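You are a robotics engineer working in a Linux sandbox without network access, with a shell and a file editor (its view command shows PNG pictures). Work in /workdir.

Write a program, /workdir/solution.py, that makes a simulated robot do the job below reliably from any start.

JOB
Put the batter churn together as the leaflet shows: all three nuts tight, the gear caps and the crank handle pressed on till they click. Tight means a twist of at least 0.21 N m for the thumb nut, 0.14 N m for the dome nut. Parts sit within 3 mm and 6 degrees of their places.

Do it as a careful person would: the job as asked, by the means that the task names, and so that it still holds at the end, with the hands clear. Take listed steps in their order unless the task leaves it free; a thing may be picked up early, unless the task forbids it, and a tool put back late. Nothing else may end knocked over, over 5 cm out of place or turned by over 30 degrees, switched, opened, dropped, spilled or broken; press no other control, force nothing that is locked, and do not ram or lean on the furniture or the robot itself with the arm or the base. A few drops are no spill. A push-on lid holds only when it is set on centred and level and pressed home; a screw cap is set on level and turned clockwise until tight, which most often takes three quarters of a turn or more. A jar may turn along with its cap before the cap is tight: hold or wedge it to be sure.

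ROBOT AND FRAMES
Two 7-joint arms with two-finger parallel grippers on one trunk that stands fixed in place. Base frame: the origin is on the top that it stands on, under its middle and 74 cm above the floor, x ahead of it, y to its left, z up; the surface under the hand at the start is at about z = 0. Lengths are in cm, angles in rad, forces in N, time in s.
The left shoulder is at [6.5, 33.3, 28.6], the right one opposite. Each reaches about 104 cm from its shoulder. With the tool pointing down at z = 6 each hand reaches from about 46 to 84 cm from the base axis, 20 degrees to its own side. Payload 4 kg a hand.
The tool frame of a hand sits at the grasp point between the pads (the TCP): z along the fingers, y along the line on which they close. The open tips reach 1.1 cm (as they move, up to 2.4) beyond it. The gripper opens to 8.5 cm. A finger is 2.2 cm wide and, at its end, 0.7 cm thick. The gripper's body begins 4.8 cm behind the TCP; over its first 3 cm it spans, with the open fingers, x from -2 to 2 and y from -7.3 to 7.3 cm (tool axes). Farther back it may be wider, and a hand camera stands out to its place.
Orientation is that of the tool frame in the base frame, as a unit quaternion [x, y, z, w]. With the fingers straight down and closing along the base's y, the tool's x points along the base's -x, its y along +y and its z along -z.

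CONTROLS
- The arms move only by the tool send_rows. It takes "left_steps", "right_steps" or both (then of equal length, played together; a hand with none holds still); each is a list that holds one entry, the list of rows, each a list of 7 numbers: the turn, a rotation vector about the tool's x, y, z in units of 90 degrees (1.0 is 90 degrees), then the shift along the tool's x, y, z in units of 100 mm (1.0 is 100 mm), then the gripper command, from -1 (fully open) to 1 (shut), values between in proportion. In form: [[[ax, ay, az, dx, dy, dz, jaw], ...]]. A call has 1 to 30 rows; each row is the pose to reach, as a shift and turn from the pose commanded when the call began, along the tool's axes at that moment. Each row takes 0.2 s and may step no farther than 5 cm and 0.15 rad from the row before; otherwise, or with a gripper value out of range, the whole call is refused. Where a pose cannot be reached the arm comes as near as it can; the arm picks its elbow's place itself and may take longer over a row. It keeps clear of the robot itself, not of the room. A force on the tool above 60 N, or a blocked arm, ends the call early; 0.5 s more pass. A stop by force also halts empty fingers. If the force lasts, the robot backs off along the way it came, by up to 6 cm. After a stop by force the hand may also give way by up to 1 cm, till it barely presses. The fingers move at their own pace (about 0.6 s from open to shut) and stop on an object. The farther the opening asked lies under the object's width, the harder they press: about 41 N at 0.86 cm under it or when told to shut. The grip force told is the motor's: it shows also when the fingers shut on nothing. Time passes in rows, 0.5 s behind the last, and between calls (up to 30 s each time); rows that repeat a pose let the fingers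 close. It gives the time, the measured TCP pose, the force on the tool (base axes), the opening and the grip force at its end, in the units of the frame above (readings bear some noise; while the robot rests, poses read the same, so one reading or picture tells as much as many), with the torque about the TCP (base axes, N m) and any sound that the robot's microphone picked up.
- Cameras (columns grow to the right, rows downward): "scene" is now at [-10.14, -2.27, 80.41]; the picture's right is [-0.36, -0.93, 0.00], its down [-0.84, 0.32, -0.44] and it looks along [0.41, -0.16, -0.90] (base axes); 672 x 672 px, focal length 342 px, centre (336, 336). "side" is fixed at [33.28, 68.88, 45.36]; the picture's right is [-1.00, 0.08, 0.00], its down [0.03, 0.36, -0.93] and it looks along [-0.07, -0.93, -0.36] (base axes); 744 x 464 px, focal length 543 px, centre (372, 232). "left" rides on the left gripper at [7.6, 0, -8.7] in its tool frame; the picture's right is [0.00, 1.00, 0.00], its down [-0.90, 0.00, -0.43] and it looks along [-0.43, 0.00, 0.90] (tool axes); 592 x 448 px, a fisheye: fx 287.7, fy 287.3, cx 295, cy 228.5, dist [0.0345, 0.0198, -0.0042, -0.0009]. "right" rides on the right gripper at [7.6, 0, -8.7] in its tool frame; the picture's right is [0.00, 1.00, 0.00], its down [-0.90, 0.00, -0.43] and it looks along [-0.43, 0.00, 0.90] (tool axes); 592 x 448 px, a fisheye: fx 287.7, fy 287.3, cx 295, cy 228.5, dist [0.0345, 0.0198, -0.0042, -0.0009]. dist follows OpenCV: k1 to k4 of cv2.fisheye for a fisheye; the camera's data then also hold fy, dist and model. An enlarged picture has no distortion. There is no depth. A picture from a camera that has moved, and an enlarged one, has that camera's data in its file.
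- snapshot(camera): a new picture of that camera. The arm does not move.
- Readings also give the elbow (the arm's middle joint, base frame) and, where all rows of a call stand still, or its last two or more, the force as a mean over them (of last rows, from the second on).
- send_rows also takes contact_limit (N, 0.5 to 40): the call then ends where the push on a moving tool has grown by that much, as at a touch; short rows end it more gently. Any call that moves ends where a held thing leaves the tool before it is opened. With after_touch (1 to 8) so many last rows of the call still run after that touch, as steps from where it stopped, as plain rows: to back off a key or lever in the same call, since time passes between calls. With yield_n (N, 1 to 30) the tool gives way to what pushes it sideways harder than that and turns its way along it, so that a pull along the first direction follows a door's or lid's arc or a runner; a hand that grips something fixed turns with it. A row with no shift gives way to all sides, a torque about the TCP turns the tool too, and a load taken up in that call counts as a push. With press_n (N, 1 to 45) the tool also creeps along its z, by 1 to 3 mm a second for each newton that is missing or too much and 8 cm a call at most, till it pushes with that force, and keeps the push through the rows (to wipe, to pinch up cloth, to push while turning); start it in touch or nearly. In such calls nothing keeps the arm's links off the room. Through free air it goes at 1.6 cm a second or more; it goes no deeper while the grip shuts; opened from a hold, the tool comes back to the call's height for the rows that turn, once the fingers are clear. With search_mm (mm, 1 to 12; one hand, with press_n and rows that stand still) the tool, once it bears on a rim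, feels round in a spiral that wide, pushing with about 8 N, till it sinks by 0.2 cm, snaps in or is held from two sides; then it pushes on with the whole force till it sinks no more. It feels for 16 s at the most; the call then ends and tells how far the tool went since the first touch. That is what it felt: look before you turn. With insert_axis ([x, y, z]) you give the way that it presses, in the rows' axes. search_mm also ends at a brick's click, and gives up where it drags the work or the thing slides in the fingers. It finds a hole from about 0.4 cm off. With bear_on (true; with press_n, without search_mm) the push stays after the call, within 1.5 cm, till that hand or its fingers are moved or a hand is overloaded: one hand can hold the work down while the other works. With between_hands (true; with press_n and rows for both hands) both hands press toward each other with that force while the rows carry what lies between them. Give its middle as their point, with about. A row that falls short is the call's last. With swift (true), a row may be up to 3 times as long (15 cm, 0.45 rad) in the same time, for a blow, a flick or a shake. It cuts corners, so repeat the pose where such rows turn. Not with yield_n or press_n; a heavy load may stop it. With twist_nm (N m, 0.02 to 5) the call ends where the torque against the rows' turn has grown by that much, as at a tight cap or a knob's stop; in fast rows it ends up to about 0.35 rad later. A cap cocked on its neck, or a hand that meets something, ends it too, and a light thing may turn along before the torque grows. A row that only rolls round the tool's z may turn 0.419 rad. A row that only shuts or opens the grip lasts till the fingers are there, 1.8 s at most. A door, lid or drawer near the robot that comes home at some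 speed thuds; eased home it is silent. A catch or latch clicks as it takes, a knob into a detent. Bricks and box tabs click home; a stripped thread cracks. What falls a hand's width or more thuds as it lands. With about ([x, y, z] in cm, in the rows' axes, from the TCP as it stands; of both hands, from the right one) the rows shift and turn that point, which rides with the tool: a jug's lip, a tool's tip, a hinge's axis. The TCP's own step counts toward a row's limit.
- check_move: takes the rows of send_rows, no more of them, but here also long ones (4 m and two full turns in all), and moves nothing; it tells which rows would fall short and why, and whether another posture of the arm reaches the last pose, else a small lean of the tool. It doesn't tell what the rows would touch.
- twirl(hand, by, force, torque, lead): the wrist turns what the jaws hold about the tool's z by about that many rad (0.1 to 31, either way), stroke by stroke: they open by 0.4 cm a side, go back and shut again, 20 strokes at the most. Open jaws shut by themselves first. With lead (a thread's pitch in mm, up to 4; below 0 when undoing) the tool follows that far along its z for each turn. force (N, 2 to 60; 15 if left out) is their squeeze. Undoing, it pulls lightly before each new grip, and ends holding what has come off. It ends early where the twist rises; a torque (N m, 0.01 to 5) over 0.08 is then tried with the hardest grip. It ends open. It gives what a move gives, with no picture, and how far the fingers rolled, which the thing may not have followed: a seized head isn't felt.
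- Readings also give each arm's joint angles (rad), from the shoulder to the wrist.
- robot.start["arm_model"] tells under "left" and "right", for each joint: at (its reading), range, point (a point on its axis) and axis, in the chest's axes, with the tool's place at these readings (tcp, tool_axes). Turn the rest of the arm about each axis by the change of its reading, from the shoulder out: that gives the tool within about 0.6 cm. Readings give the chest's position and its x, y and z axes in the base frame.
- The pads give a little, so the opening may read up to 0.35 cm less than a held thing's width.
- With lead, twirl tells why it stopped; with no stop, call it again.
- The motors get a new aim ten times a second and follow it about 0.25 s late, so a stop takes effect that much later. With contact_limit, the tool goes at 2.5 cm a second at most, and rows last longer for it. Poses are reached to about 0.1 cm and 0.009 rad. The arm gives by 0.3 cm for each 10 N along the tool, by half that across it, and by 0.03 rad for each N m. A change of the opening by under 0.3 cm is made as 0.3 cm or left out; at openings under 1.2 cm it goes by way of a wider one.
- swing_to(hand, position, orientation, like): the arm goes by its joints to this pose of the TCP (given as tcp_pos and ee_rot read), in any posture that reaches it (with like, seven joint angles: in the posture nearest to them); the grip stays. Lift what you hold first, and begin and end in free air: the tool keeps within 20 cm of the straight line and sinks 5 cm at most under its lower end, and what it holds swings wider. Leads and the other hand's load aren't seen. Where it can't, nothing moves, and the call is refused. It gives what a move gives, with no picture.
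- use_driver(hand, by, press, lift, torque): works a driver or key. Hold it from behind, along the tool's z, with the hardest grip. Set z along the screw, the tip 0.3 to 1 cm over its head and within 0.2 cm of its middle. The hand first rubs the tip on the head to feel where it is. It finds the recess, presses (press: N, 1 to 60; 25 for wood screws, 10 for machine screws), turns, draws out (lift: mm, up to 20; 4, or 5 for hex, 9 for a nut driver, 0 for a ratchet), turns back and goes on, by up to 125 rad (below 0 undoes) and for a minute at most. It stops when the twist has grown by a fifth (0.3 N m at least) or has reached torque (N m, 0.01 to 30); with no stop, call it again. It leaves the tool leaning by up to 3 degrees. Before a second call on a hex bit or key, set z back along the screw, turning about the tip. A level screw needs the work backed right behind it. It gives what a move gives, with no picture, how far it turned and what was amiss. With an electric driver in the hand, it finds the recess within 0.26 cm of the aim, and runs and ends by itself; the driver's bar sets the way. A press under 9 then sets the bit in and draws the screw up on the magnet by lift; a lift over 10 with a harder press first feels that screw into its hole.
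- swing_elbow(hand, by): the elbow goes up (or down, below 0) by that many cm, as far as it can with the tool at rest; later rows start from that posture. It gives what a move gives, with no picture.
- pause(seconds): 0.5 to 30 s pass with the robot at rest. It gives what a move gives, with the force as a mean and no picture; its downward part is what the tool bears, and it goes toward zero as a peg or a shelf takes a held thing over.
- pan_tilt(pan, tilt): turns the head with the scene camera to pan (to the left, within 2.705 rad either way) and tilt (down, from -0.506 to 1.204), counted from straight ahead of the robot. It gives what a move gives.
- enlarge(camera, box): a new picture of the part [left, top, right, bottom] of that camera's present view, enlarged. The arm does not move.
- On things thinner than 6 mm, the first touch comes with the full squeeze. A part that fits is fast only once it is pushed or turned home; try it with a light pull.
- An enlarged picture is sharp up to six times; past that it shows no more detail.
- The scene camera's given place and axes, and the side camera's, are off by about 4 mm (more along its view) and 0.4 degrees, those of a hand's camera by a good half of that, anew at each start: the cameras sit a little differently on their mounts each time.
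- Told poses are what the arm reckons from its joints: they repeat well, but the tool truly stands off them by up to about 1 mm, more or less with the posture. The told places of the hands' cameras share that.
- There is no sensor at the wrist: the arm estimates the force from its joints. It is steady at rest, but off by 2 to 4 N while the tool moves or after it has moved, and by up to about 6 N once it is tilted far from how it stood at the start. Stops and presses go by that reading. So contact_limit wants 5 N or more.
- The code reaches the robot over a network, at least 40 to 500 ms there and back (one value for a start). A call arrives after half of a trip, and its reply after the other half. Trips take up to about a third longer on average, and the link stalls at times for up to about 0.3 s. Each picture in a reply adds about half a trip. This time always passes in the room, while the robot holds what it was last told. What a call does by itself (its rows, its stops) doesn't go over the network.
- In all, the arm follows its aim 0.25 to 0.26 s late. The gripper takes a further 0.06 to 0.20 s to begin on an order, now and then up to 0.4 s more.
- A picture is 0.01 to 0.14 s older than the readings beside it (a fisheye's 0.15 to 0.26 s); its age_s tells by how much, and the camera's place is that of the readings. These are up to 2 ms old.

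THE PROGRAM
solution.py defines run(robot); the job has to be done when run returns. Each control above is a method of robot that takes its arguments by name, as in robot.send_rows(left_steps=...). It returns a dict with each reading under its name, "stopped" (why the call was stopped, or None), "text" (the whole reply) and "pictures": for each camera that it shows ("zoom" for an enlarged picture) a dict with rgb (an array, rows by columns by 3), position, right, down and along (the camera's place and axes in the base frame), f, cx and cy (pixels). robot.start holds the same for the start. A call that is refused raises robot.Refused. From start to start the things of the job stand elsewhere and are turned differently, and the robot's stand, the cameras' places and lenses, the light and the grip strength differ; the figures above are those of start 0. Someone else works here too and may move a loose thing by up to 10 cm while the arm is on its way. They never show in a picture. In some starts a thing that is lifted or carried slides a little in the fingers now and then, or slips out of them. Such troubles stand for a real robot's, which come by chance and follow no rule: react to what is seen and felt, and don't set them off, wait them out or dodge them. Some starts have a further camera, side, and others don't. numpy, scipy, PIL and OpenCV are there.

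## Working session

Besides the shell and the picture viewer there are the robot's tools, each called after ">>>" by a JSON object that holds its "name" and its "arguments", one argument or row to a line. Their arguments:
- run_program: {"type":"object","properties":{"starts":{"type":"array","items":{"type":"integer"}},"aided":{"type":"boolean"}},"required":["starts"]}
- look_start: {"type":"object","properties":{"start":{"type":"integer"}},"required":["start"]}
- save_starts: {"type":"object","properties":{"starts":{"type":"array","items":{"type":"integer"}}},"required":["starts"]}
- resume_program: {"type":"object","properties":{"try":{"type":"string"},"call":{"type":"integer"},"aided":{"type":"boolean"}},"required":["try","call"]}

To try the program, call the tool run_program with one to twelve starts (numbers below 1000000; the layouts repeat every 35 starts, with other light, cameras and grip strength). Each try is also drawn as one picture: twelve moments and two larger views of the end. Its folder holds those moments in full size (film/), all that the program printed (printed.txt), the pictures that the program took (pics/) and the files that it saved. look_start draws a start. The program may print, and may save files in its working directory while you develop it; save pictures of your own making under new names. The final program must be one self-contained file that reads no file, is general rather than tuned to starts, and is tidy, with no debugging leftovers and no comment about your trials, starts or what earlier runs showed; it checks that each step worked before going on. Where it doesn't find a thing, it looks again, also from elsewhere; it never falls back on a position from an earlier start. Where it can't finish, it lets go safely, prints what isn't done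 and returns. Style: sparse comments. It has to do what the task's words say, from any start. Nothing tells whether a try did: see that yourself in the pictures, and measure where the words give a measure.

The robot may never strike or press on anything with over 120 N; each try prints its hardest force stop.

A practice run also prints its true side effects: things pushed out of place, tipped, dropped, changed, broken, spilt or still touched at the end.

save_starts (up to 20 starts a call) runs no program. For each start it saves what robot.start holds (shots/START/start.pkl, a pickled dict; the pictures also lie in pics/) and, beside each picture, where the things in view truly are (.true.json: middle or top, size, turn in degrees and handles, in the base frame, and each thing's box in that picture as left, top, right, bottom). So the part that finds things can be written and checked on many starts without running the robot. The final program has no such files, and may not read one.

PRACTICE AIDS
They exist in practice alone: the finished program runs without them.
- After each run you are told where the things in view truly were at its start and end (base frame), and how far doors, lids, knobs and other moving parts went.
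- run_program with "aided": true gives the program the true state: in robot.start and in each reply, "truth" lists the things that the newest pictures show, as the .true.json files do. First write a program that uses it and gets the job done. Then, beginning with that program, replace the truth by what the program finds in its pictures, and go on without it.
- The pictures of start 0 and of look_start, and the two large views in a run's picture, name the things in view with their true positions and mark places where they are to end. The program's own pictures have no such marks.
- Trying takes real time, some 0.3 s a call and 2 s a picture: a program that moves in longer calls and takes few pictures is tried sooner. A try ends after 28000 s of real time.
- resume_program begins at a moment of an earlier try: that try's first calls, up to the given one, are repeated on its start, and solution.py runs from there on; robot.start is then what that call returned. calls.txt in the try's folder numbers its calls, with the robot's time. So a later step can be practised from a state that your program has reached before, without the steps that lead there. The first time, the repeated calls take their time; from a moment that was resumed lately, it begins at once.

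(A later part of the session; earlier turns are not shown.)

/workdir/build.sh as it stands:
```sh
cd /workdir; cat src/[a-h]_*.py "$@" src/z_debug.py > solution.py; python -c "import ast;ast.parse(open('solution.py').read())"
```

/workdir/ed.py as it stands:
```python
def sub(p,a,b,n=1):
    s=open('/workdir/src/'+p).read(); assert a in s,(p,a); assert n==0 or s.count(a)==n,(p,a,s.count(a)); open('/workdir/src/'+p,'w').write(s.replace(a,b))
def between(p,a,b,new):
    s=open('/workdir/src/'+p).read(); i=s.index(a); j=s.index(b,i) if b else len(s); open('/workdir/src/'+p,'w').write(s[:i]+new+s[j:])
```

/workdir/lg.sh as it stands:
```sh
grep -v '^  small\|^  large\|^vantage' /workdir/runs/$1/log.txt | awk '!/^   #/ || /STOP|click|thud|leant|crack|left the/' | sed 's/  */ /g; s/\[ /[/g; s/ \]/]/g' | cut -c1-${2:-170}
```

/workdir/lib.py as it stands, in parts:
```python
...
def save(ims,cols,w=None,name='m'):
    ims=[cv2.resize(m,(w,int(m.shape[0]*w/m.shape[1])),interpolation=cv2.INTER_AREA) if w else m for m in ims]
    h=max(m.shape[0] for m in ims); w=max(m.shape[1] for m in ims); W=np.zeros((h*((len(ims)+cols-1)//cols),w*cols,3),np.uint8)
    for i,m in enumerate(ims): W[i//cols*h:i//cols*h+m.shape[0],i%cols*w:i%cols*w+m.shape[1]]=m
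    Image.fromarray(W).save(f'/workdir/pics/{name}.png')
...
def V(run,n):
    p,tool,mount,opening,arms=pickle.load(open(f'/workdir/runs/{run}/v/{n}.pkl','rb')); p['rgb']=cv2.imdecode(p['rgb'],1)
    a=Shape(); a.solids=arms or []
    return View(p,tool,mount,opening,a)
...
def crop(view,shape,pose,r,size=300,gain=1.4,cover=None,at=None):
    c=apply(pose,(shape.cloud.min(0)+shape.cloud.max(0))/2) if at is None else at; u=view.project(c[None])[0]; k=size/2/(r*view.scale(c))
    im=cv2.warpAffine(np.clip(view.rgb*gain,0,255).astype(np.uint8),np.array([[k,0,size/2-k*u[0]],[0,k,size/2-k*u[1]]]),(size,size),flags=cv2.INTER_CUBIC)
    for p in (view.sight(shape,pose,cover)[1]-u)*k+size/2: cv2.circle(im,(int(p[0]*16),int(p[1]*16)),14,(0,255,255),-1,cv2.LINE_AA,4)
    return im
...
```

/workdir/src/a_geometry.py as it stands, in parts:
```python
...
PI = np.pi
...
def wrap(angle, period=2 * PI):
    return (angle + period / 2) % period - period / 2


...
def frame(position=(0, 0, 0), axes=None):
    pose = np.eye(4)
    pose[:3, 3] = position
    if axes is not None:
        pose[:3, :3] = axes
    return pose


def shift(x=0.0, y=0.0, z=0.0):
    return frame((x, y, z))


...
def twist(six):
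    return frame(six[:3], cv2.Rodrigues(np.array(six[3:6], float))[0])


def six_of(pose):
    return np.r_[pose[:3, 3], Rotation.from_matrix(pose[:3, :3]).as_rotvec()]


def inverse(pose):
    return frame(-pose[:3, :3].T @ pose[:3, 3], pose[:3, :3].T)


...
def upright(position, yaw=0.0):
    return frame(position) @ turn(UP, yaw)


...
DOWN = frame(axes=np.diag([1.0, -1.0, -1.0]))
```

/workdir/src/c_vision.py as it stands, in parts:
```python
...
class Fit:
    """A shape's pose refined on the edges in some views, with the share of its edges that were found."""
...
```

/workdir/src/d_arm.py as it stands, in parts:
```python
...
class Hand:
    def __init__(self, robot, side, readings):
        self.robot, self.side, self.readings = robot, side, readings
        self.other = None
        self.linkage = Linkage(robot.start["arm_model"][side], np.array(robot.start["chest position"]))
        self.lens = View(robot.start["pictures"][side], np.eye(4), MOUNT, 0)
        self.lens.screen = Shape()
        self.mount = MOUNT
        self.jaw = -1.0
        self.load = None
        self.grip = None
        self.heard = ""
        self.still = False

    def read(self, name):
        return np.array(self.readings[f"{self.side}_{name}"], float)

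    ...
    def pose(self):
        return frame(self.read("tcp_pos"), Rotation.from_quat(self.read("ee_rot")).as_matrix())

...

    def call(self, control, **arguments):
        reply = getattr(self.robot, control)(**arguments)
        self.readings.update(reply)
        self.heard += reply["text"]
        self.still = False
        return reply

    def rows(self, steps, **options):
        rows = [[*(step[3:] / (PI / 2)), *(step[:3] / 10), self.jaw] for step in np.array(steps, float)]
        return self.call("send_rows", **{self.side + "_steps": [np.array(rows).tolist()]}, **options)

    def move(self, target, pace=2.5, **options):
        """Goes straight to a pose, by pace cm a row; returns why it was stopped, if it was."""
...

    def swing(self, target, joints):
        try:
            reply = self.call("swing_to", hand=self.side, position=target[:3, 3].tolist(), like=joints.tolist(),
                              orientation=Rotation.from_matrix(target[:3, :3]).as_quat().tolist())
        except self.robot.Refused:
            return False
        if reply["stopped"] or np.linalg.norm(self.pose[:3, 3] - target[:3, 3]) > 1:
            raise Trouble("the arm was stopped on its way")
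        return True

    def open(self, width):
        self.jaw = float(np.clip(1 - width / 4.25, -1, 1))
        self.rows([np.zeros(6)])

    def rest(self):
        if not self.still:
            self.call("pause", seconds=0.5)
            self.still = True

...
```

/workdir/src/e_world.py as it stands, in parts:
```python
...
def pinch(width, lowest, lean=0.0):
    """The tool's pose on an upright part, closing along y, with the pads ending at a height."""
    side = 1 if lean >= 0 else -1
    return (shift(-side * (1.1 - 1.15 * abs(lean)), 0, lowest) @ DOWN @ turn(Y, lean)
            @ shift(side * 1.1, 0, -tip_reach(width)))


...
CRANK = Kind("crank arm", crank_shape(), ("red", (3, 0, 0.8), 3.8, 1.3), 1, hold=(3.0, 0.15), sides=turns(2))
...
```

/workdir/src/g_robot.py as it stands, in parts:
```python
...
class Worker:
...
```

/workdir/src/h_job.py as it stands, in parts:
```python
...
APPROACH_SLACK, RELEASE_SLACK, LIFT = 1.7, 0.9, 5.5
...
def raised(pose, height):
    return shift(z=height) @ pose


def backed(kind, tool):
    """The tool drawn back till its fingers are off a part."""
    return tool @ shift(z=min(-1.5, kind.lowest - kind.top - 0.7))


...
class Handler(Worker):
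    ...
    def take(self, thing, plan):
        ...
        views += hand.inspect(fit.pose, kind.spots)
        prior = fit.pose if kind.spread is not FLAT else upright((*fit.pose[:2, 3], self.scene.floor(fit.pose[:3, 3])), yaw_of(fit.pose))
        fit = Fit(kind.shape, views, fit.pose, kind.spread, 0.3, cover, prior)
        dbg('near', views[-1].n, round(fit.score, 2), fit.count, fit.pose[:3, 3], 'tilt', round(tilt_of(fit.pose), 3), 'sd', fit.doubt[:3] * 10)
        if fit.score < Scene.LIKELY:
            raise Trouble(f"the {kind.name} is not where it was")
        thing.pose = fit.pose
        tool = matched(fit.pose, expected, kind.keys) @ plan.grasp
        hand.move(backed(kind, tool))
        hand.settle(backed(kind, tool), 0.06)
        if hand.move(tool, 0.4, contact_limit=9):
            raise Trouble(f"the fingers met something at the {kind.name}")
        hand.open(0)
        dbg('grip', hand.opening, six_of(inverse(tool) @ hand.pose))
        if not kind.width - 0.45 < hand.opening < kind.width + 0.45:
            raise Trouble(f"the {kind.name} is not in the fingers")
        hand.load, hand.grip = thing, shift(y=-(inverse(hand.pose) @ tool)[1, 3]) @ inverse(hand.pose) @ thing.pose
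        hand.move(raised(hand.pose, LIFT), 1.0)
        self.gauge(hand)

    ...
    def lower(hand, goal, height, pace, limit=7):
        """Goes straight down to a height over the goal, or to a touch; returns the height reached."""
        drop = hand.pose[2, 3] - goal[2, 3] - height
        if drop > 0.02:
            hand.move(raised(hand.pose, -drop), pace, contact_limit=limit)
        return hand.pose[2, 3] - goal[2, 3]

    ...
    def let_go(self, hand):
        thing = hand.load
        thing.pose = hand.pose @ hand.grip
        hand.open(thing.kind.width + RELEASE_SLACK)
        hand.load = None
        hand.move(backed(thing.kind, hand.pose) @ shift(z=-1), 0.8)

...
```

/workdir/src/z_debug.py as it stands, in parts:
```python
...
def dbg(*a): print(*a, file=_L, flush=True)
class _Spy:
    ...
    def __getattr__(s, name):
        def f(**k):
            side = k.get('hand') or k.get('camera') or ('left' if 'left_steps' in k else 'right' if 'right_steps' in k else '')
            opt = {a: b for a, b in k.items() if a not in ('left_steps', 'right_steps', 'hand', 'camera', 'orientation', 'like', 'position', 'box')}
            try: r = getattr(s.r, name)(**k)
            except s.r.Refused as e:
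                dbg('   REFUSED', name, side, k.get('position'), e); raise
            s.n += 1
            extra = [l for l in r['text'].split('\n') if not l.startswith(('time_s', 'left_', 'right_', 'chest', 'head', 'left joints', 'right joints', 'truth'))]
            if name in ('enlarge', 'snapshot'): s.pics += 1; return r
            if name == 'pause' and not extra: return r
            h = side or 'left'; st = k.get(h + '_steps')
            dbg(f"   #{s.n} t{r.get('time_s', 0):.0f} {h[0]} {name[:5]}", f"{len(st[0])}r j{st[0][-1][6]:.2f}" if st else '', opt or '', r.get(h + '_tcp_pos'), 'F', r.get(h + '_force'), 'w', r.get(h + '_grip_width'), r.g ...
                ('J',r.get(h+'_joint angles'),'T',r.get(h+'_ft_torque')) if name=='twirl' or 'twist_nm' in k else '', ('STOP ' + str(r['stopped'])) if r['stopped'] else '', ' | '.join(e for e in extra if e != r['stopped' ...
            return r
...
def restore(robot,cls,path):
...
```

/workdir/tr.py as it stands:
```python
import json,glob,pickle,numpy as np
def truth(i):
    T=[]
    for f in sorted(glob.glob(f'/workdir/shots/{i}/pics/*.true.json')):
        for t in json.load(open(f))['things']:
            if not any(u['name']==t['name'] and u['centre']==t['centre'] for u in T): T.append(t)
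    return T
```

```bash
cd /workdir && cat > src/x_test.py <<'E'
def run(robot):
    w=Handler(robot); h=w.left
    h.move(upright((32,0,22),2.5)@DOWN if 0 else shift(-5,0,-10)@h.pose)
    p0=h.pose; print('start')
    def rel(): return (six_of(inverse(p0)@h.pose)*(10,10,10,1000,1000,1000)).round(2)
    z=np.zeros(6)
    for k in range(5):
        h.rows([[.12,.12,-.2,0,0,0]]*2+[z]); dbg('dither',rel())
    for k in range(4):
        h.rows([[.5,.5,-.5,0,0,0],[.25,.25,-.25,0,0,0],z,z,z]); dbg('big dither',rel())
    for k in range(3):
        h.rows([z]*3); dbg('hold',rel())
    for k in range(10):
        h.rows([[0,.03,0,0,0,0]]); dbg('step y',rel())
    for k in range(10):
        h.rows([[0,-.03,0,0,0,0]]*4); dbg('step -y long',rel())
    for k in range(6):
        h.rows([[0,0,0.05*(j+1),0,0,0] for j in range(4)]); dbg('down',rel())
E
sh build.sh src/x_test.py
```

```text
(no output)
```

>>> {"name": "run_program", "arguments": {
  "starts": [0]
}}

```text
start 0: the program ran to its end; ended at 57 s after 39 calls; force stops 0; side effects: none; picture: runs/016_start0/film.png
truly, at the start (base frame, cm): churn foot middle [26.6, -16.4, 6.3], turned 82.0 degrees; steel mixing bowl middle [46.1, 12.8, 3.8], turned -68.0 degrees; churn bridge middle [18.4, 11.5, 4.1], turned -150.0 degrees; wire beater middle [44.0, -14.0, 1.8], turned 98.0 degrees; bowl wiper middle [44.5, -54.1, 5.3], turned -88.0 degrees; small gear middle [26.2, -43.6, 1.3], turned -105.0 degrees; wire beater middle [43.2, -28.0, 1.8], turned 133.0 degrees; bowl wiper middle [44.7, -59.6, 5.3], turned -88.0 degrees; small gear middle [24.7, -49.0, 1.3], turned -105.0 degrees; large gear middle [31.3, -56.8, 2.7], turned -105.0 degrees; crank arm middle [26.8, -64.9, 1.7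], turned -105.0 degrees; gear cap middle [31.3, -44.9, 1.1], turned -105.0 degrees; thumb nut middle [23.3, -54.4, 1.0], turned -105.0 degrees; gear cap middle [30.0, -49.8, 1.1], turned -105.0 degrees; thumb nut middle [21.8, -60.0, 1.0], turned -105.0 degrees; crank handle middle [20.4, -65.5, 2.2], turned -105.0 degrees
truly, at the end (base frame, cm): churn foot middle [26.6, -16.4, 6.3], turned 82.0 degrees; steel mixing bowl middle [46.1, 12.8, 3.8], turned -68.0 degrees; churn bridge middle [18.4, 11.5, 4.1], turned -150.0 degrees; wire beater middle [44.0, -14.0, 1.8], turned 98.0 degrees; bowl wiper middle [44.5, -54.1, 5.3], turned -88.0 degrees; small gear middle [26.2, -43.6, 1.3], turned -105.0 degrees; wire beater middle [43.2, -28.0, 1.8], turned 133.0 degrees; bowl wiper middle [44.7, -59.6, 5.3], turned -88.0 degrees; small gear middle [24.7, -49.0, 1.3], turned -105.0 degrees; large gear middle [31.3, -56.8, 2.7], turned -105.0 degrees; crank arm middle [26.8, -64.9, 1.7], turned -105.0 degrees; gear cap middle [31.3, -44.9, 1.1], turned -105.0 degrees; thumb nut middle [23.3, -54.4, 1.0], turned -105.0 degrees; gear cap middle [30.0, -49.8, 1.1], turned -105.0 degrees; thumb nut middle [21.8, -60.0, 1.0], turned -105.0 degrees; crank handle middle [20.4, -65.5, 2.2], turned -105.0 degrees
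start
```

```bash
cd /workdir && sh lg.sh 016_start0 150
```

```text
dither [-0.2 0.8 -0.8 2. 0. 0.]
dither [-0.6 -0.1 -0.5 -0. -0. 2.]
dither [0.1 0.8 -0.3 0. 0. 0.]
dither [0.2 0.9 -0.5 0. 0. 0.]
dither [-0.5 0.5 -0.8 2. 0. 0.]
big dither [-0.4 0.3 0. 0. 0. 0.]
big dither [-0.8 0.4 0.2 0. 0. 0.]
big dither [-0.5 0.5 0. 0. 0. 0.]
big dither [-0.3 0.2 -0.1 2. 0. 0.]
hold [-0.3 0.2 -0.1 2. 0. 0.]
hold [-0.3 0.2 -0.1 2. 0. 0.]
hold [-0.3 0.2 -0.1 2. 0. 0.]
step y [-0.3 0.2 -0.1 2. 0. 0.]
step y [-0.7 1.3 0. 2. 0. 0.]
step y [-0.6 1.2 -0.1 2. 0. 0.]
step y [-0.6 1.2 0. 2. 0. 0.]
step y [-0.6 1.2 0. 2. 0. 0.]
step y [-1.1 2.2 -0.1 2. 0. 0.]
step y [0.1 2.4 -0.2 2. 0. 0.]
step y [-0. 2.4 -0.2 2. 0. 0.]
step y [-0.41 3.4 -0.09 2. 0. 0.]
step y [-0.31 3.3 -0.19 2. 0. 0.]
step -y long [-0.31 3.3 -0.09 2. 0. 0.]
step -y long [-0. 2.4 -0.1 0. 0. 0.]
step -y long [-0. 2.4 -0.2 2. 0. 0.]
step -y long [-0. 2.4 -0.2 2. 0. 0.]
step -y long [-0. 2.4 -0.2 2. 0. 0.]
step -y long [-0.4 1.6 -0.2 2. 0. 0.]
step -y long [-0.4 1.6 -0.2 2. 0. 0.]
step -y long [-0.1 0.7 -0.1 0. 0. 0.]
step -y long [-0.1 0.7 -0.2 2. 0. 0.]
step -y long [-0.1 0.7 -0.2 2. 0. 0.]
down [-0.3 0.5 1.1 0. 0. 0.]
down [-0.2 0.59 3.3 0. 0. 0.]
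down [-0.2 0.69 5.9 0. 0. 0.]
down [-0.3 0.58 7.8 0. 0. 0.]
down [-0.4 0.48 10. 0. 0. 0.]
down [-0.6 0.47 12. 0. 0. 0.]
real 28 cpu 1 calls 39 pics 0
```

```bash
cd /workdir && python - <<'E'
from ed import *
between('d_arm.py','    def call(','    def swing','''    def call(self, control, aim=None, **arguments):
        """Uses a control. The pose that the arm aims for is tracked, as it stops a little off it at random."""
        reply = getattr(self.robot, control)(**arguments)
        self.readings.update(reply)
        self.heard += reply["text"]
        self.still = False
        off = np.ones(6) if aim is None or reply["stopped"] else six_of(inverse(aim) @ self.pose)
        self.aim = aim if np.linalg.norm(off[:3]) < 0.3 and np.linalg.norm(off[3:]) < 0.03 else self.pose
        return reply

    def rows(self, steps, **options):
        rows = [[*(step[3:] / (PI / 2)), *(step[:3] / 10), self.jaw] for step in np.array(steps, float)]
        aim = None if "press_n" in options else self.aim @ twist(steps[-1])
        return self.call("send_rows", aim, **{self.side + "_steps": [np.array(rows).tolist()]}, **options)

    def move(self, target, pace=2.5, **options):
        """Goes straight to a pose, by pace cm a row; returns why it was stopped, if it was."""
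        while True:
            way = six_of(inverse(self.aim) @ target)
            count = int(max(np.linalg.norm(way[:3]) / pace, np.linalg.norm(way[3:]) / 0.1)) + 1
            before = self.pose
            stopped = self.rows([way * (k + 1) / count for k in range(min(count, 30))], **options)["stopped"]
            if stopped or count <= 30 or np.allclose(before, self.pose, atol=0.05):
                return stopped

    def settle(self, target, within=0.04):
        """Comes down to a pose till it is met finely."""
        for _ in range(4):
            way = [six_of(inverse(self.aim) @ shift(*offset) @ target) for offset in ((0.15, 0.15, 0.4), (0, 0, 0.3), (0, 0, 0))]
            self.rows([way[0], way[0], way[1], way[1], way[2]])
            miss = (self.pose[:3, 3] - target[:3, 3]) * (1, 1, 0)
            dbg('   #settle', (self.pose[:3, 3] - target[:3, 3]) * 10, six_of(inverse(self.pose) @ target)[3:] * 1000)
            if np.linalg.norm(miss) < within:
                break
            self.aim = frame(0.35 * miss) @ self.aim

''')
sub('d_arm.py','self.call("swing_to", hand=','self.call("swing_to", target, hand=')
sub('d_arm.py','self.call("pause", seconds=0.5)','self.call("pause", self.aim, seconds=0.5)')
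sub('d_arm.py','        self.jaw = -1.0\n','        self.aim = self.pose\n        self.jaw = -1.0\n')
sub('h_job.py','''        drop = hand.pose[2, 3] - goal[2, 3] - height
        if drop > 0.02:
            hand.move(raised(hand.pose, -drop), pace, contact_limit=limit)
''','''        if hand.pose[2, 3] - goal[2, 3] > height + 0.02:
            hand.move(raised(goal, height), pace, contact_limit=limit)
''')
sub('h_job.py','''        hand.move(backed(kind, tool))
        hand.settle(backed(kind, tool), 0.06)
''','''        hand.move(backed(kind, tool))
''')
sub('h_job.py','hand.move(raised(hand.pose, LIFT), 1.0)','hand.move(raised(hand.aim, LIFT), 1.0)')
sub('h_job.py','hand.move(backed(thing.kind, hand.pose) @ shift(z=-1), 0.8)','hand.move(backed(thing.kind, hand.aim) @ shift(z=-1), 0.8)')
sub('z_debug.py',"""('STOP ' + str(r['stopped'])) if r['stopped'] else '', ' | '.join(e for e in extra if e != r['stopped']))""","""('STOP ' + str(r['stopped']).replace('the force on the tool changed by as much as was asked; the commanded pose now lies on the row\\'s line, as far along as the tool got','touch').replace('stopped in ','')) if r['stopped'] else '', ' | '.join(e for e in extra if e != r['stopped'] and not e.startswith('stopped')))""")
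E
sh build.sh src/x_job.py; tail -1 runs/015_start0/calls.txt
```

```text
418 1045.7 s enlarge
```

>>> {"name": "resume_program", "arguments": {
  "try": "015_start0",
  "call": 418
}}

```text
start 0: the program ran to its end; ended at 1498 s after 260 calls; force stops 0; side effects: none; picture: runs/017_start0/film.png
truly, at the start (base frame, cm): churn foot middle [26.6, -16.4, 6.3], turned 82.0 degrees; steel mixing bowl middle [46.1, 12.8, 3.8], turned -68.0 degrees; churn bridge middle [18.4, 11.5, 4.1], turned -150.0 degrees; wire beater middle [44.0, -14.0, 1.8], turned 98.0 degrees; bowl wiper middle [44.5, -54.1, 5.3], turned -88.0 degrees; small gear middle [26.2, -43.6, 1.3], turned -105.0 degrees; wire beater middle [43.2, -28.0, 1.8], turned 133.0 degrees; bowl wiper middle [44.7, -59.6, 5.3], turned -88.0 degrees; small gear middle [24.7, -49.0, 1.3], turned -105.0 degrees; large gear middle [31.3, -56.8, 2.7], turned -105.0 degrees; crank arm middle [26.8, -64.9, 1.7], turned -105.0 degrees; gear cap middle [31.3, -44.9, 1.1], turned -105.0 degrees; thumb nut middle [23.3, -54.4, 1.0], turned -105.0 degrees; gear cap middle [30.0, -49.8, 1.1], turned -105.0 degrees; thumb nut middle [21.8, -60.0, 1.0], turned -105.0 degrees; crank handle middle [20.4, -65.5, 2.2], turned -105.0 degrees
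truly, at the end (base frame, cm): churn foot middle [26.6, -16.4, 6.3], turned 82.0 degrees; steel mixing bowl middle [26.6, -16.3, 5.2], turned -113.0 degrees; churn bridge middle [26.7, -16.4, 13.9], turned -98.0 degrees; wire beater middle [26.2, -19.7, 8.5], turned -97.0 degrees; bowl wiper middle [25.8, -22.7, 8.9], turned 78.0 degrees; small gear middle [26.2, -19.7, 13.0], turned -5.0 degrees; wire beater middle [27.2, -13.0, 8.5], turned -6.0 degrees; bowl wiper middle [27.5, -10.2, 8.9], turned 82.0 degrees; small gear middle [27.2, -13.0, 13.0], turned -4.0 degrees; large gear middle [26.7, -16.5, 14.4], turned -8.0 degrees; crank arm middle [27.3, -13.4, 16.8], turned 83.0 degrees; gear cap middle [27.2, -13.0, 14.6], turned -7.0 degrees; thumb nut middle [28.1, -5.7, 12.0], turned 49.0 degrees; gear cap middle [26.2, -19.7, 14.6], turned -15.0 degrees; thumb nut middle [25.1, -27.1, 12.0], turned -62.0 degrees; crank handle middle [20.4, -65.4, 2.2], turned -105.0 degrees
<run_path>.Trouble: no hand can bring the dome nut to its place
```

```bash
cd /workdir && sh lg.sh 017_start0 190;  grep '#settle' runs/017_start0/log.txt | cut -c11-32 | tr '\n' ' '
```

```text
===== stage beater left 1.09 5.65 [40.02 9.98 1.9]
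far beater 2 0.65 281 [-0.06 -0.02 -0.31 0.01 0.03 -0.06]
near 3 0.51 627 [46.78 -13.67 1.77] tilt 1.52 sd [0.25 0.06 0.07]
grip 0.68 [-0.01 0.02 -0.03 -0. -0. 0.]
held 4 0.65 333 [0.02 -0.1 0. -0.02 0.23 0.05] free 0.65 [-0.14 -0.12 0.43 -0.02 0.3 0.05]
held 5 0.67 333 [-0.15 -0.04 0.05 0.06 -0.07 0.01] free 0.69 [-0.9 -0.03 1.32 0.17 -0.02 0.03]
===== beater right 4.6 lean 0.8 [42.03 7.96 1.8]
far beater 6 0.64 356 [0.22 -0.27 0.02 -0.01 0.03 0.17]
near 7 0.62 695 [40.28 10.13 1.87] tilt 1.531 sd [0.19 0.06 0.06]
grip 0.72 [-0.01 0.02 0.03 -0. 0. -0.]
held 8 0.56 313 [-0.03 -0.1 0.05 0.25 -0.07 0.28] free 0.56 [-0.27 -0.1 0.64 0.47 -0.03 0.48]
track 9 0.6 211 [-1.31 -1.14 -0.06 0. -0. 0.04]
seat 10 0.66 181 [0.16 0.77 -0.99 -0. -0. -0.06] sd [0.07 0.17 0.21]
held 12 0.51 309 [0.04 0.1 0.07 0.17 0.08 0.12] free 0.54 [-0.2 0.15 0.58 0.4 0.05 0.31]
lined [0.36 0.13 -0.15 -0.01 -0.03 0.04]
 #55 t1160 r send_ 9r j1.00 {'contact_limit': 7} [27.24, -19.9, 14.75] F [0.5, 1.1, 1.0] w 0.68 40.8 STOP row 9 (right hand): touch 
inserted 0.144 [-0.26 -0.27 -1.81 -0.01 -0.03 0.04]
confirm 13 0.58 296 [0.07 0.23 -0.3 -0.02 0.01 -0.57] [26.18 -19.77 11.41]
CHECKPOINT beater-1 call 59 real 175
===== small gear right 2.14 lean 0.2 [24.63 -49.01 1.33]
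far small gear 14 0.89 96 [0.05 -0.11 0.02 -0. -0. -0.]
near 15 0.78 192 [24.73 -48.98 0.35] tilt 0.001 sd [0.07 0.08 0.07]
grip 2.24 [0.03 0.02 0.03 0. 0. -0.]
held 16 0.76 78 [-0.18 -0.16 0.02 -0.01 0.02 -0.01] free 0.77 [-0.39 -0.17 0.28 -0.01 -0. -0.02]
track 17 0.56 239 [0.34 0.2 -0.03 0.01 -0. -0.02]
seat 18 0.79 196 [-2.43 -0.28 0.48 0.01 0.01 0.45] sd [0.05 0.03 0.1]
held 20 0.74 78 [-0.24 -0.01 0.02 0.02 0.01 -0.03] free 0.74 [-0.4 -0.01 0.21 0.02 -0. -0.03]
lined [-0.33 0.13 -0.09 -0.02 0.01 -0.01]
 #87 t1213 r send_ 9r j1.00 {'contact_limit': 7} [27.29, -12.72, 14.84] F [-0.5, 0.3, 0.0] w 2.24 40.5 STOP row 9 (right hand): touch 
inserted -0.004 [0.3 0.07 -0.02 -0.02 0.01 -0.01]
confirm 21 0.91 88 [-0.23 -0.17 0.44 0.03 -0.01 0.02] [27.22 -12.99 12.11]
CHECKPOINT gear0 call 91 real 226
===== small gear right 2.46 lean 0.2 [26.19 -43.49 1.35]
far small gear 22 0.89 96 [-0.09 0.01 -0.01 -0. 0. -0.]
near 23 0.89 192 [26.14 -43.55 0.33] tilt 0.002 sd [0.07 0.08 0.07]
grip 2.24 [-0.03 0.01 -0.05 -0. 0.01 0.]
held 24 0.82 79 [0.06 -0.15 0.03 -0. 0.01 0.01] free 0.82 [-0.13 -0.16 0.27 0.01 -0.01 0.]
track 25 0.53 176 [0.38 0.38 -0.03 0.01 -0. -0.02]
seat 26 0.66 197 [-0.09 0.55 -0.4 -0.01 0. -0.19] sd [0.04 0.05 0.11]
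held 28 0.77 79 [-0.22 -0.04 -0.03 -0.01 -0.02 -0.03] free 0.77 [-0.11 -0.03 -0.17 -0.01 -0.01 -0.03]
lined [-0.01 -0.03 -0.24 0.03 -0.02 -0.04]
 #119 t1264 r send_ 9r j1.00 {'contact_limit': 7} [26.19, -19.49, 14.92] F [0.3, 0.7, 0.5] w 2.24 40.9 STOP row 9 (right hand): touch 
inserted -0.026 [0.24 -0.19 0.22 0.03 -0.02 -0.04]
confirm 29 0.85 65 [-0.32 -0.19 0.32 0.03 -0. 0.] [26.13 -19.71 12.08]
CHECKPOINT gear1 call 123 real 271
===== gear cap right 1.98 lean 0.0 [31.37 -44.92 1.05]
far gear cap 30 0.89 75 [-0.12 -0. -0.05 0. 0. 0.02]
near 31 0.84 141 [31.25 -44.91 0.35] tilt 0.0 sd [0.05 0.04 0.1]
grip 1.6 [-0.03 0.03 -0.02 -0. -0. -0.]
held 32 0.77 45 [-0.48 -0.2 -0.11 -0. -0.01 -0.] free 0.79 [-0.23 -0.2 -0.46 -0.01 -0.02 -0.]
track 33 0.6 252 [-0.96 -0.57 -0.04 0.01 0. -0.05]
seat 34 0.73 140 [-2.79 -0.66 0.32 0.01 0. 0.] sd [0.05 0.04 0.17]
held 36 0.71 45 [0.19 0.06 -0.01 -0.03 -0.01 0.] free 0.71 [0.23 0.06 -0.07 -0.04 -0.02 0.]
lined [0.21 0.1 -0.18 0. 0.01 0.02]
 #151 t1316 r send_ 8r j1.00 {'contact_limit': 7} [27.2, -13.05, 16.56] F [-0.2, 1.0, 0.6] w 1.6 40.6 STOP row 8 (right hand): touch 
inserted 0.138 [0.2 0. -1.38 0. 0.01 0.02]
pressed 12 0.10828972621133204 False
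pressed 20 0.02828972621133019 False
pressed 30 -0.18171027378867066 False
confirm 37 0.54 51 [-0.37 0.18 2.26 -0. -0.01 0.] [27.18 -13.04 13.89]
CHECKPOINT cap0 call 158 real 334
===== gear cap right 1.58 lean 0.0 [30.12 -49.79 1.02]
far gear cap 38 0.91 53 [-0.12 0.02 -0.03 -0. 0. -0.]
near 39 0.9 120 [30. -49.77 0.4] tilt 0.001 sd [0.06 0.05 0.1]
grip 1.52 [-0.01 -0.03 0. 0. -0. 0.]
held 40 0.79 42 [-0.24 -0.22 0.06 0.02 -0.04 -0.] free 0.8 [-0.44 -0.23 0.35 0.02 -0.04 -0.]
track 41 0.47 223 [0.5 0.22 -0.05 0.01 -0. -0.06]
seat 42 0.73 142 [-0.37 0.11 -0.52 -0. -0. 0.] sd [0.05 0.05 0.17]
held 44 0.64 42 [0. -0.06 0.02 0. 0.01 -0.] free 0.64 [-0.07 -0.06 0.13 0.01 0.02 -0.]
lined [-0.14 -0.02 -0.54 -0.02 0.02 -0.01]
 #186 t1374 r send_ 8r j1.00 {'contact_limit': 7} [26.19, -19.71, 16.59] F [-0.7, 0.8, -0.7] w 1.52 40.6 STOP row 6 (right hand): touch 
inserted 0.144 [0.43 -0.06 -1.44 -0.02 0.02 -0.01]
pressed 12 0.03369203010707267 False
pressed 20 0.013692030107073094 False
pressed 30 -0.20630796989292932 False
confirm 45 0.37 51 [-0.36 0.16 1.72 0.01 -0.02 0.] [26.22 -19.73 13.83]
CHECKPOINT cap1 call 193 real 402
===== large gear right 0.18 lean 0.0 [31.47 -56.76 2.73]
far large gear 46 0.9 226 [0.06 -0.2 -0.02 0. 0. -0.01]
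near 47 0.85 422 [31.26 -56.78 0.4] tilt 0.0 sd [0.05 0.05 0.09]
grip 1.48 [-0.03 -0.04 -0.03 -0. -0. 0.]
held 48 0.75 118 [-0.26 -0.11 -0.06 0.08 -0.06 -0.] free 0.75 [-0.15 -0.11 -0.22 0.08 -0.08 -0.]
track 49 0.57 271 [-0.31 0.41 -0.06 0.01 -0. -0.]
seat 50 0.66 281 [-0.39 -1.21 0.01 -0.01 0. 0.11] sd [0.06 0.03 0.12]
held 54 0.69 118 [0.01 -0.36 -0.04 0.01 -0.01 0.01] free 0.69 [0.1 -0.37 -0.16 0. -0.02 0.01]
lined [0.33 -0.16 -0.36 0.02 0.04 0.02]
 #224 t1439 r send_ 9r j1.00 {'contact_limit': 7} [26.62, -16.49, 18.03] F [0.7, 1.0, 0.8] w 1.48 41.3 STOP row 9 (right hand): touch 
inserted 0.056 [0.03 -0.12 -0.56 0.01 0.02 0.02]
confirm 55 0.78 181 [0.13 -0.12 -0. -0.09 -0.01 -0.] [26.65 -16.46 12.15]
CHECKPOINT large call 228 real 483
===== crank arm right 0.4 lean 0.0 [27.01 -64.94 1.6]
far crank arm 56 0.68 136 [-0.06 -0.21 -0.12 0. 0. -0.01]
near 57 0.62 272 [27.46 -62.29 0.28] tilt 0.001 sd [0.09 0.07 0.2]
grip 3.0 [0.02 -0.03 0.02 0. -0. -0.]
held 58 0.67 122 [0.2 -0.04 0.01 0.02 0.01 0.07] free 0.67 [0.19 -0.04 0.06 0.05 0.01 0.07]
track 59 0.53 182 [-0.49 -0.23 -0.04 -0. 0. 0.14]
seat 60 0.8 367 [-0.11 0.19 -0.26 0.01 -0. -0.13] sd [0.03 0.03 0.1]
held 62 0.54 122 [-0.5 -0.23 -0.03 -0.08 -0.21 -0.01] free 0.56 [-0.48 -0.23 -0.1 -0.23 -0.24 -0.01]
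lined [0.04 0.17 0.04 -0.02 -0. -0.04]
 #256 t1493 r send_ 4r j1.00 {'contact_limit': 7} [26.75, -16.48, 18.79] F [0.4, 2.0, -0.7] w 3.0 40.9 STOP row 4 (right hand): touch 
inserted 0.836 [-0.24 0.58 -8.37 -0.02 -0. -0.04]
confirm 63 0.19 138 [0.17 -0.67 1.96 0.02 0.03 0.04] [26.79 -16.51 16.55]
CHECKPOINT crank call 260 real 562
 File "solution.py", line 1622, in run
 w.fit(DOME_NUT,Seat(bridge,shift(z=DOME_Z),0.9,[(0,0,0.4,1.8)]),screw(w,0.2),(0,))
 File "solution.py", line 1570, in fit
 plan, thing = self.choose(kind, seat, leans or kind.leans)
 File "solution.py", line 1562, in choose
 raise Trouble(f"no hand can bring the {kind.name} to its place")
<run_path>.Trouble: no hand can bring the dome nut to its place

real 568 cpu 40 calls 260 pics 62
 [ 0.54 -0.38  0.34] [  [ 0.34 -0.18 -0.16] [  [ 0.05 -0.33  0.16] [  [-0.02  0.05  0.24] [  [0.13 0.2  0.18] [-0.  [-0.1  -0.11  0.54] [  [-0.12  0.35  0.36] [  [ 0.17  0.01 -0.04] [ 
```

```bash
cd /workdir && grep -A0 'press_n' runs/017_start0/log.txt | sed 's/  */ /g; s/.insert_axis[^}]*//' | cut -c1-260; grep -A4 '#25[45]' runs/017_start0/log.txt | sed 's/  */ /g' | cut -c1-140;  cat > t1.py <<'E'
exec(open('lib.py').read())
ims=[np.clip(V('017_start0',n).rgb*1.3,0,255).astype(np.uint8) for n in (10,12,13,19,21,27,29,35,37,45,51,53,55,61,63)]
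save(ims,5,380)
E
python t1.py
```

```text
 #152 t1318 r send_ 10r j1.00 {'press_n': 12, } [27.22, -13.05, 16.53] F [-2.3, -1.2, 12.8] w 1.6 40.4 
--
 #153 t1321 r send_ 10r j1.00 {'press_n': 20, } [27.2, -13.08, 16.45] F [-3.0, -1.9, 18.2] w 1.6 40.9 heard: snap
--
 #154 t1324 r send_ 10r j1.00 {'press_n': 30, } [27.2, -13.03, 16.24] F [-5.5, -4.4, 30.3] w 1.6 41.1 
--
 #187 t1377 r send_ 10r j1.00 {'press_n': 12, } [26.2, -19.75, 16.48] F [-3.3, -0.9, 13.0] w 1.52 40.7 heard: snap
--
 #188 t1380 r send_ 10r j1.00 {'press_n': 20, } [26.21, -19.74, 16.46] F [-4.9, -2.0, 21.3] w 1.52 40.6 
--
 #189 t1383 r send_ 10r j1.00 {'press_n': 30, } [26.25, -19.7, 16.24] F [-4.4, -2.8, 31.4] w 1.52 40.5 
 #254 t1488 r send_ 5r j1.00 [26.71, -16.43, 20.4] F [-0.2, 0.7, -1.1] w 3.0 40.6 
 #settle [ 0.17 0.01 -0.04] [2.35 0.44 4.12]
lined [ 0.04 0.17 0.04 -0.02 -0. -0.04]
 #255 t1491 r send_ 9r j1.00 {'contact_limit': 7} [26.71, -16.46, 19.75] F [0.1, 1.0, -1.3] w 3.0 41.3 
 #256 t1493 r send_ 4r j1.00 {'contact_limit': 7} [26.75, -16.48, 18.79] F [0.4, 2.0, -0.7] w 3.0 40.9 STOP row 4 (right hand): touch 
inserted 0.836 [-0.24 0.58 -8.37 -0.02 -0. -0.04]
 #257 t1494 r send_ 1r j0.08 [26.74, -16.48, 18.79] F [0.4, 2.1, -1.1] w 3.91 0.1 
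 #258 t1496 r send_ 5r j0.08 [26.65, -16.58, 22.73] F [-0.4, 1.0, -1.2] w 3.91 0.1 
```

View /workdir/pics/m.png

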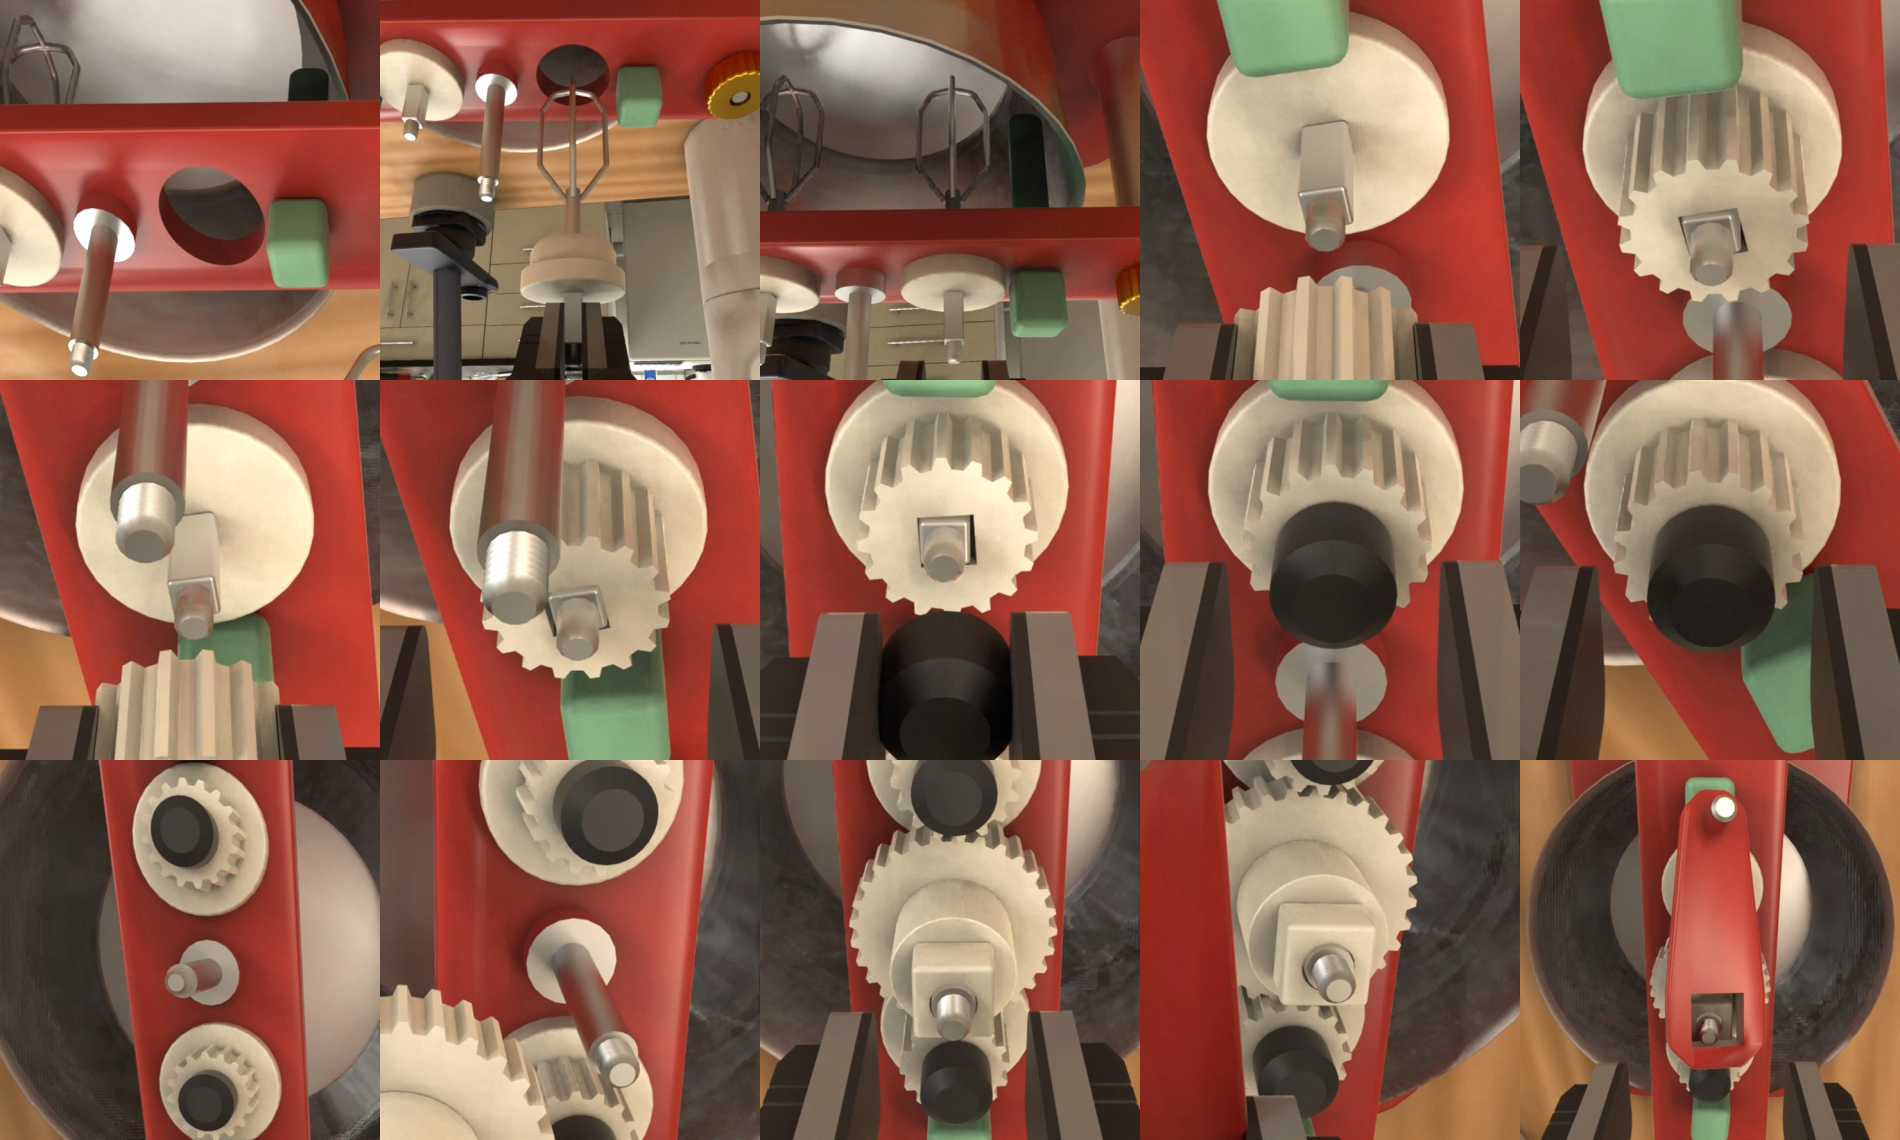

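```bash
cd /workdir && cat > t1.py <<'E'
exec(open('lib.py').read())
run='017_start0'
v=V(run,63); ims=[]
for z in (15.5,15.9,16.3):
    f=Fit(CRANK.shape,[v],upright((26.7,-16.47,z),np.radians(83)),(0.05,0.05,0.3,0.05,0.05,0.05),0.3)
    print(z,round(f.score,2),f.pose[:3,3],six_of(upright((0,0,0),-np.radians(83))@f.pose)[3:])
ims.append(crop(v,CRANK.shape,upright((26.7,-16.47,15.5),np.radians(83)),5,600))
ims.append(crop(v,CRANK.shape,f.pose,5,600))
v=V(run,62); g=inverse(pinch(3.0,0.15))
ims.append(np.clip(cv2.resize(v.rgb,(600,600))*1.4,0,255).astype(np.uint8))
save(ims,3)
E
python t1.py
```

```text
15.5 0.21 [ 26.71 -16.46  15.61] [ 0.01 -0.   -0.01]
15.9 0.22 [ 26.72 -16.44  15.72] [ 0.02 -0.02 -0.01]
16.3 0.28 [ 26.79 -16.48  16.22] [0.08 0.01 0.01]
```

View /workdir/pics/m.png

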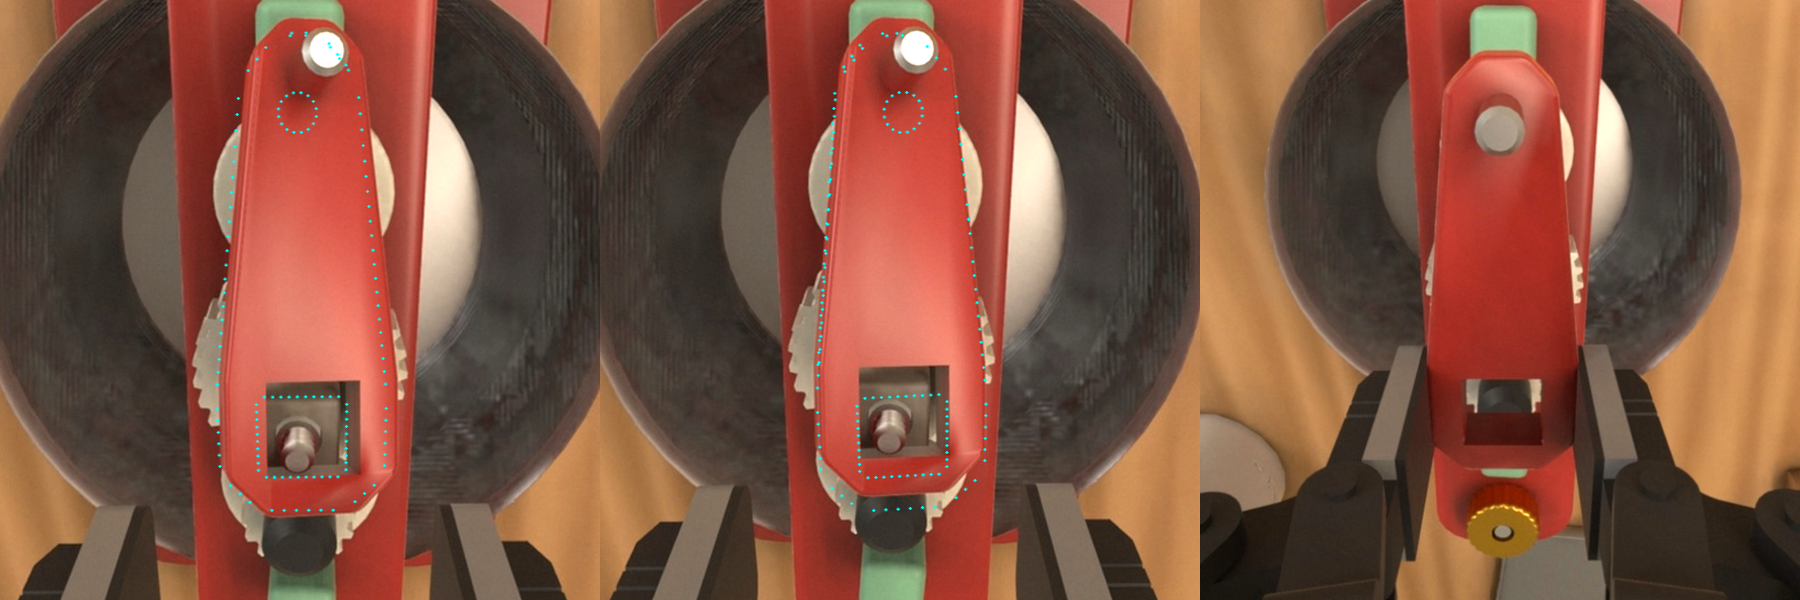

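```bash
cd /workdir && python - <<'E'
from ed import *
sub('z_debug.py',"""            h = side or 'left'""","""            _moves(r)
            h = side or 'left'""")
sub('z_debug.py',"if name in ('enlarge', 'snapshot'): s.pics += 1; return r","if name in ('enlarge', 'snapshot'): s.pics += 1; _moves(r); return r")
sub('z_debug.py',"_TN={","""_seen=[]; _W=[]
def _moves(r):
    load=[h.pose[:3,3] for w in _W for h in w.hands if h.jaw>0.95 or h.load]
    for t in r.get('truth') or []:
        c=np.array(t['centre']); same=[u for u in _seen if u['name']==t['name']]
        u=min(same,key=lambda u:np.linalg.norm(c-u['centre']),default=None)
        two=t['name'] in ('wire beater','bowl wiper','small gear','gear cap','thumb nut')
        if u is None or (two and len(same)<2 and np.linalg.norm(c-u['centre'])>3 and any(np.linalg.norm(np.array(v['centre'])-u['centre'])<0.3 for v in r['truth'] if v['name']==t['name'])): _seen.append(dict(t)); continue
        d=np.linalg.norm(c-u['centre'])
        if d>0.16 or abs(t['tilt']-u['tilt'])>1 or abs(wrap(t['yaw']-u['yaw'],360))>1:
            if not any(np.linalg.norm(c-p)<12 and (d>0.5 or np.linalg.norm(c-p)<3) for p in load): dbg('TRUTH',t['name'],u['centre'],u['yaw'],u['tilt'],'->',t['centre'],t['yaw'],t['tilt'])
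            u.update(t)
_WI=Worker.__init__
def _wi(s,robot): _WI(s,robot); _W[:]=[s]
Worker.__init__=_wi
_TN={""")
E
cp src/x_job.py src/x_job0.py; cat > src/x_test.py <<'E'
def run(robot):
    w=restore(robot,Handler,'017_start0/ck_large.pkl'); h=w.right; h.jaw=1.0
    def T(): dbg([(t['centre'],t['yaw'],t['tilt']) for t in robot.snapshot(camera='right')['truth'] if t['name'] in ('crank arm','large gear','churn foot')])
    T()
    r=h.rows([np.zeros(6)]*5,press_n=12,search_mm=3)
    dbg(r['text'][-400:]); T()
    h.open(3.9); T()
E
sh build.sh src/x_test.py; sed -n 674p runs/017_start0/calls.txt
```

```text
674 1493.0 s send_rows
```

>>> {"name": "resume_program", "arguments": {
  "try": "017_start0",
  "call": 674,
  "aided": true
}}

```text
start 0: the program ran to its end; ended at 1504 s after 5 calls; force stops 0; side effects: none; picture: runs/018_start0/film.png
truly, at the start (base frame, cm): churn foot middle [26.6, -16.4, 6.3], turned 82.0 degrees; steel mixing bowl middle [46.1, 12.8, 3.8], turned -68.0 degrees; churn bridge middle [18.4, 11.5, 4.1], turned -150.0 degrees; wire beater middle [44.0, -14.0, 1.8], turned 98.0 degrees; bowl wiper middle [44.5, -54.1, 5.3], turned -88.0 degrees; small gear middle [26.2, -43.6, 1.3], turned -105.0 degrees; wire beater middle [43.2, -28.0, 1.8], turned 133.0 degrees; bowl wiper middle [44.7, -59.6, 5.3], turned -88.0 degrees; small gear middle [24.7, -49.0, 1.3], turned -105.0 degrees; large gear middle [31.3, -56.8, 2.7], turned -105.0 degrees; crank arm middle [26.8, -64.9, 1.7], turned -105.0 degrees; gear cap middle [31.3, -44.9, 1.1], turned -105.0 degrees; thumb nut middle [23.3, -54.4, 1.0], turned -105.0 degrees; gear cap middle [30.0, -49.8, 1.1], turned -105.0 degrees; thumb nut middle [21.8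, -60.0, 1.0], turned -105.0 degrees; crank handle middle [20.4, -65.5, 2.2], turned -105.0 degrees
truly, at the end (base frame, cm): churn foot middle [26.6, -16.4, 6.3], turned 82.0 degrees; steel mixing bowl middle [26.6, -16.3, 5.2], turned -113.0 degrees; churn bridge middle [26.7, -16.4, 13.9], turned -98.0 degrees; wire beater middle [26.2, -19.7, 8.5], turned -97.0 degrees; bowl wiper middle [25.8, -22.7, 8.9], turned 78.0 degrees; small gear middle [26.2, -19.7, 13.0], turned -5.0 degrees; wire beater middle [27.2, -13.0, 8.5], turned -6.0 degrees; bowl wiper middle [27.5, -10.2, 8.9], turned 82.0 degrees; small gear middle [27.2, -13.0, 13.0], turned -4.0 degrees; large gear middle [26.6, -16.4, 14.4], turned -8.0 degrees; crank arm middle [26.9, -13.8, 16.6], turned 82.0 degrees; thumb nut middle [28.1, -5.7, 12.0], turned 49.0 degrees; gear cap middle [26.2, -19.7, 14.6], turned -15.0 degrees; thumb nut middle [25.1, -27.1, 12.0], turned -62.0 degrees; dome nut middle [35.2, -48.6, 1.4], turned -105.0 degrees; bridge rest middle [26.6, 11.4, 0.8], turned -72.0 degrees
```

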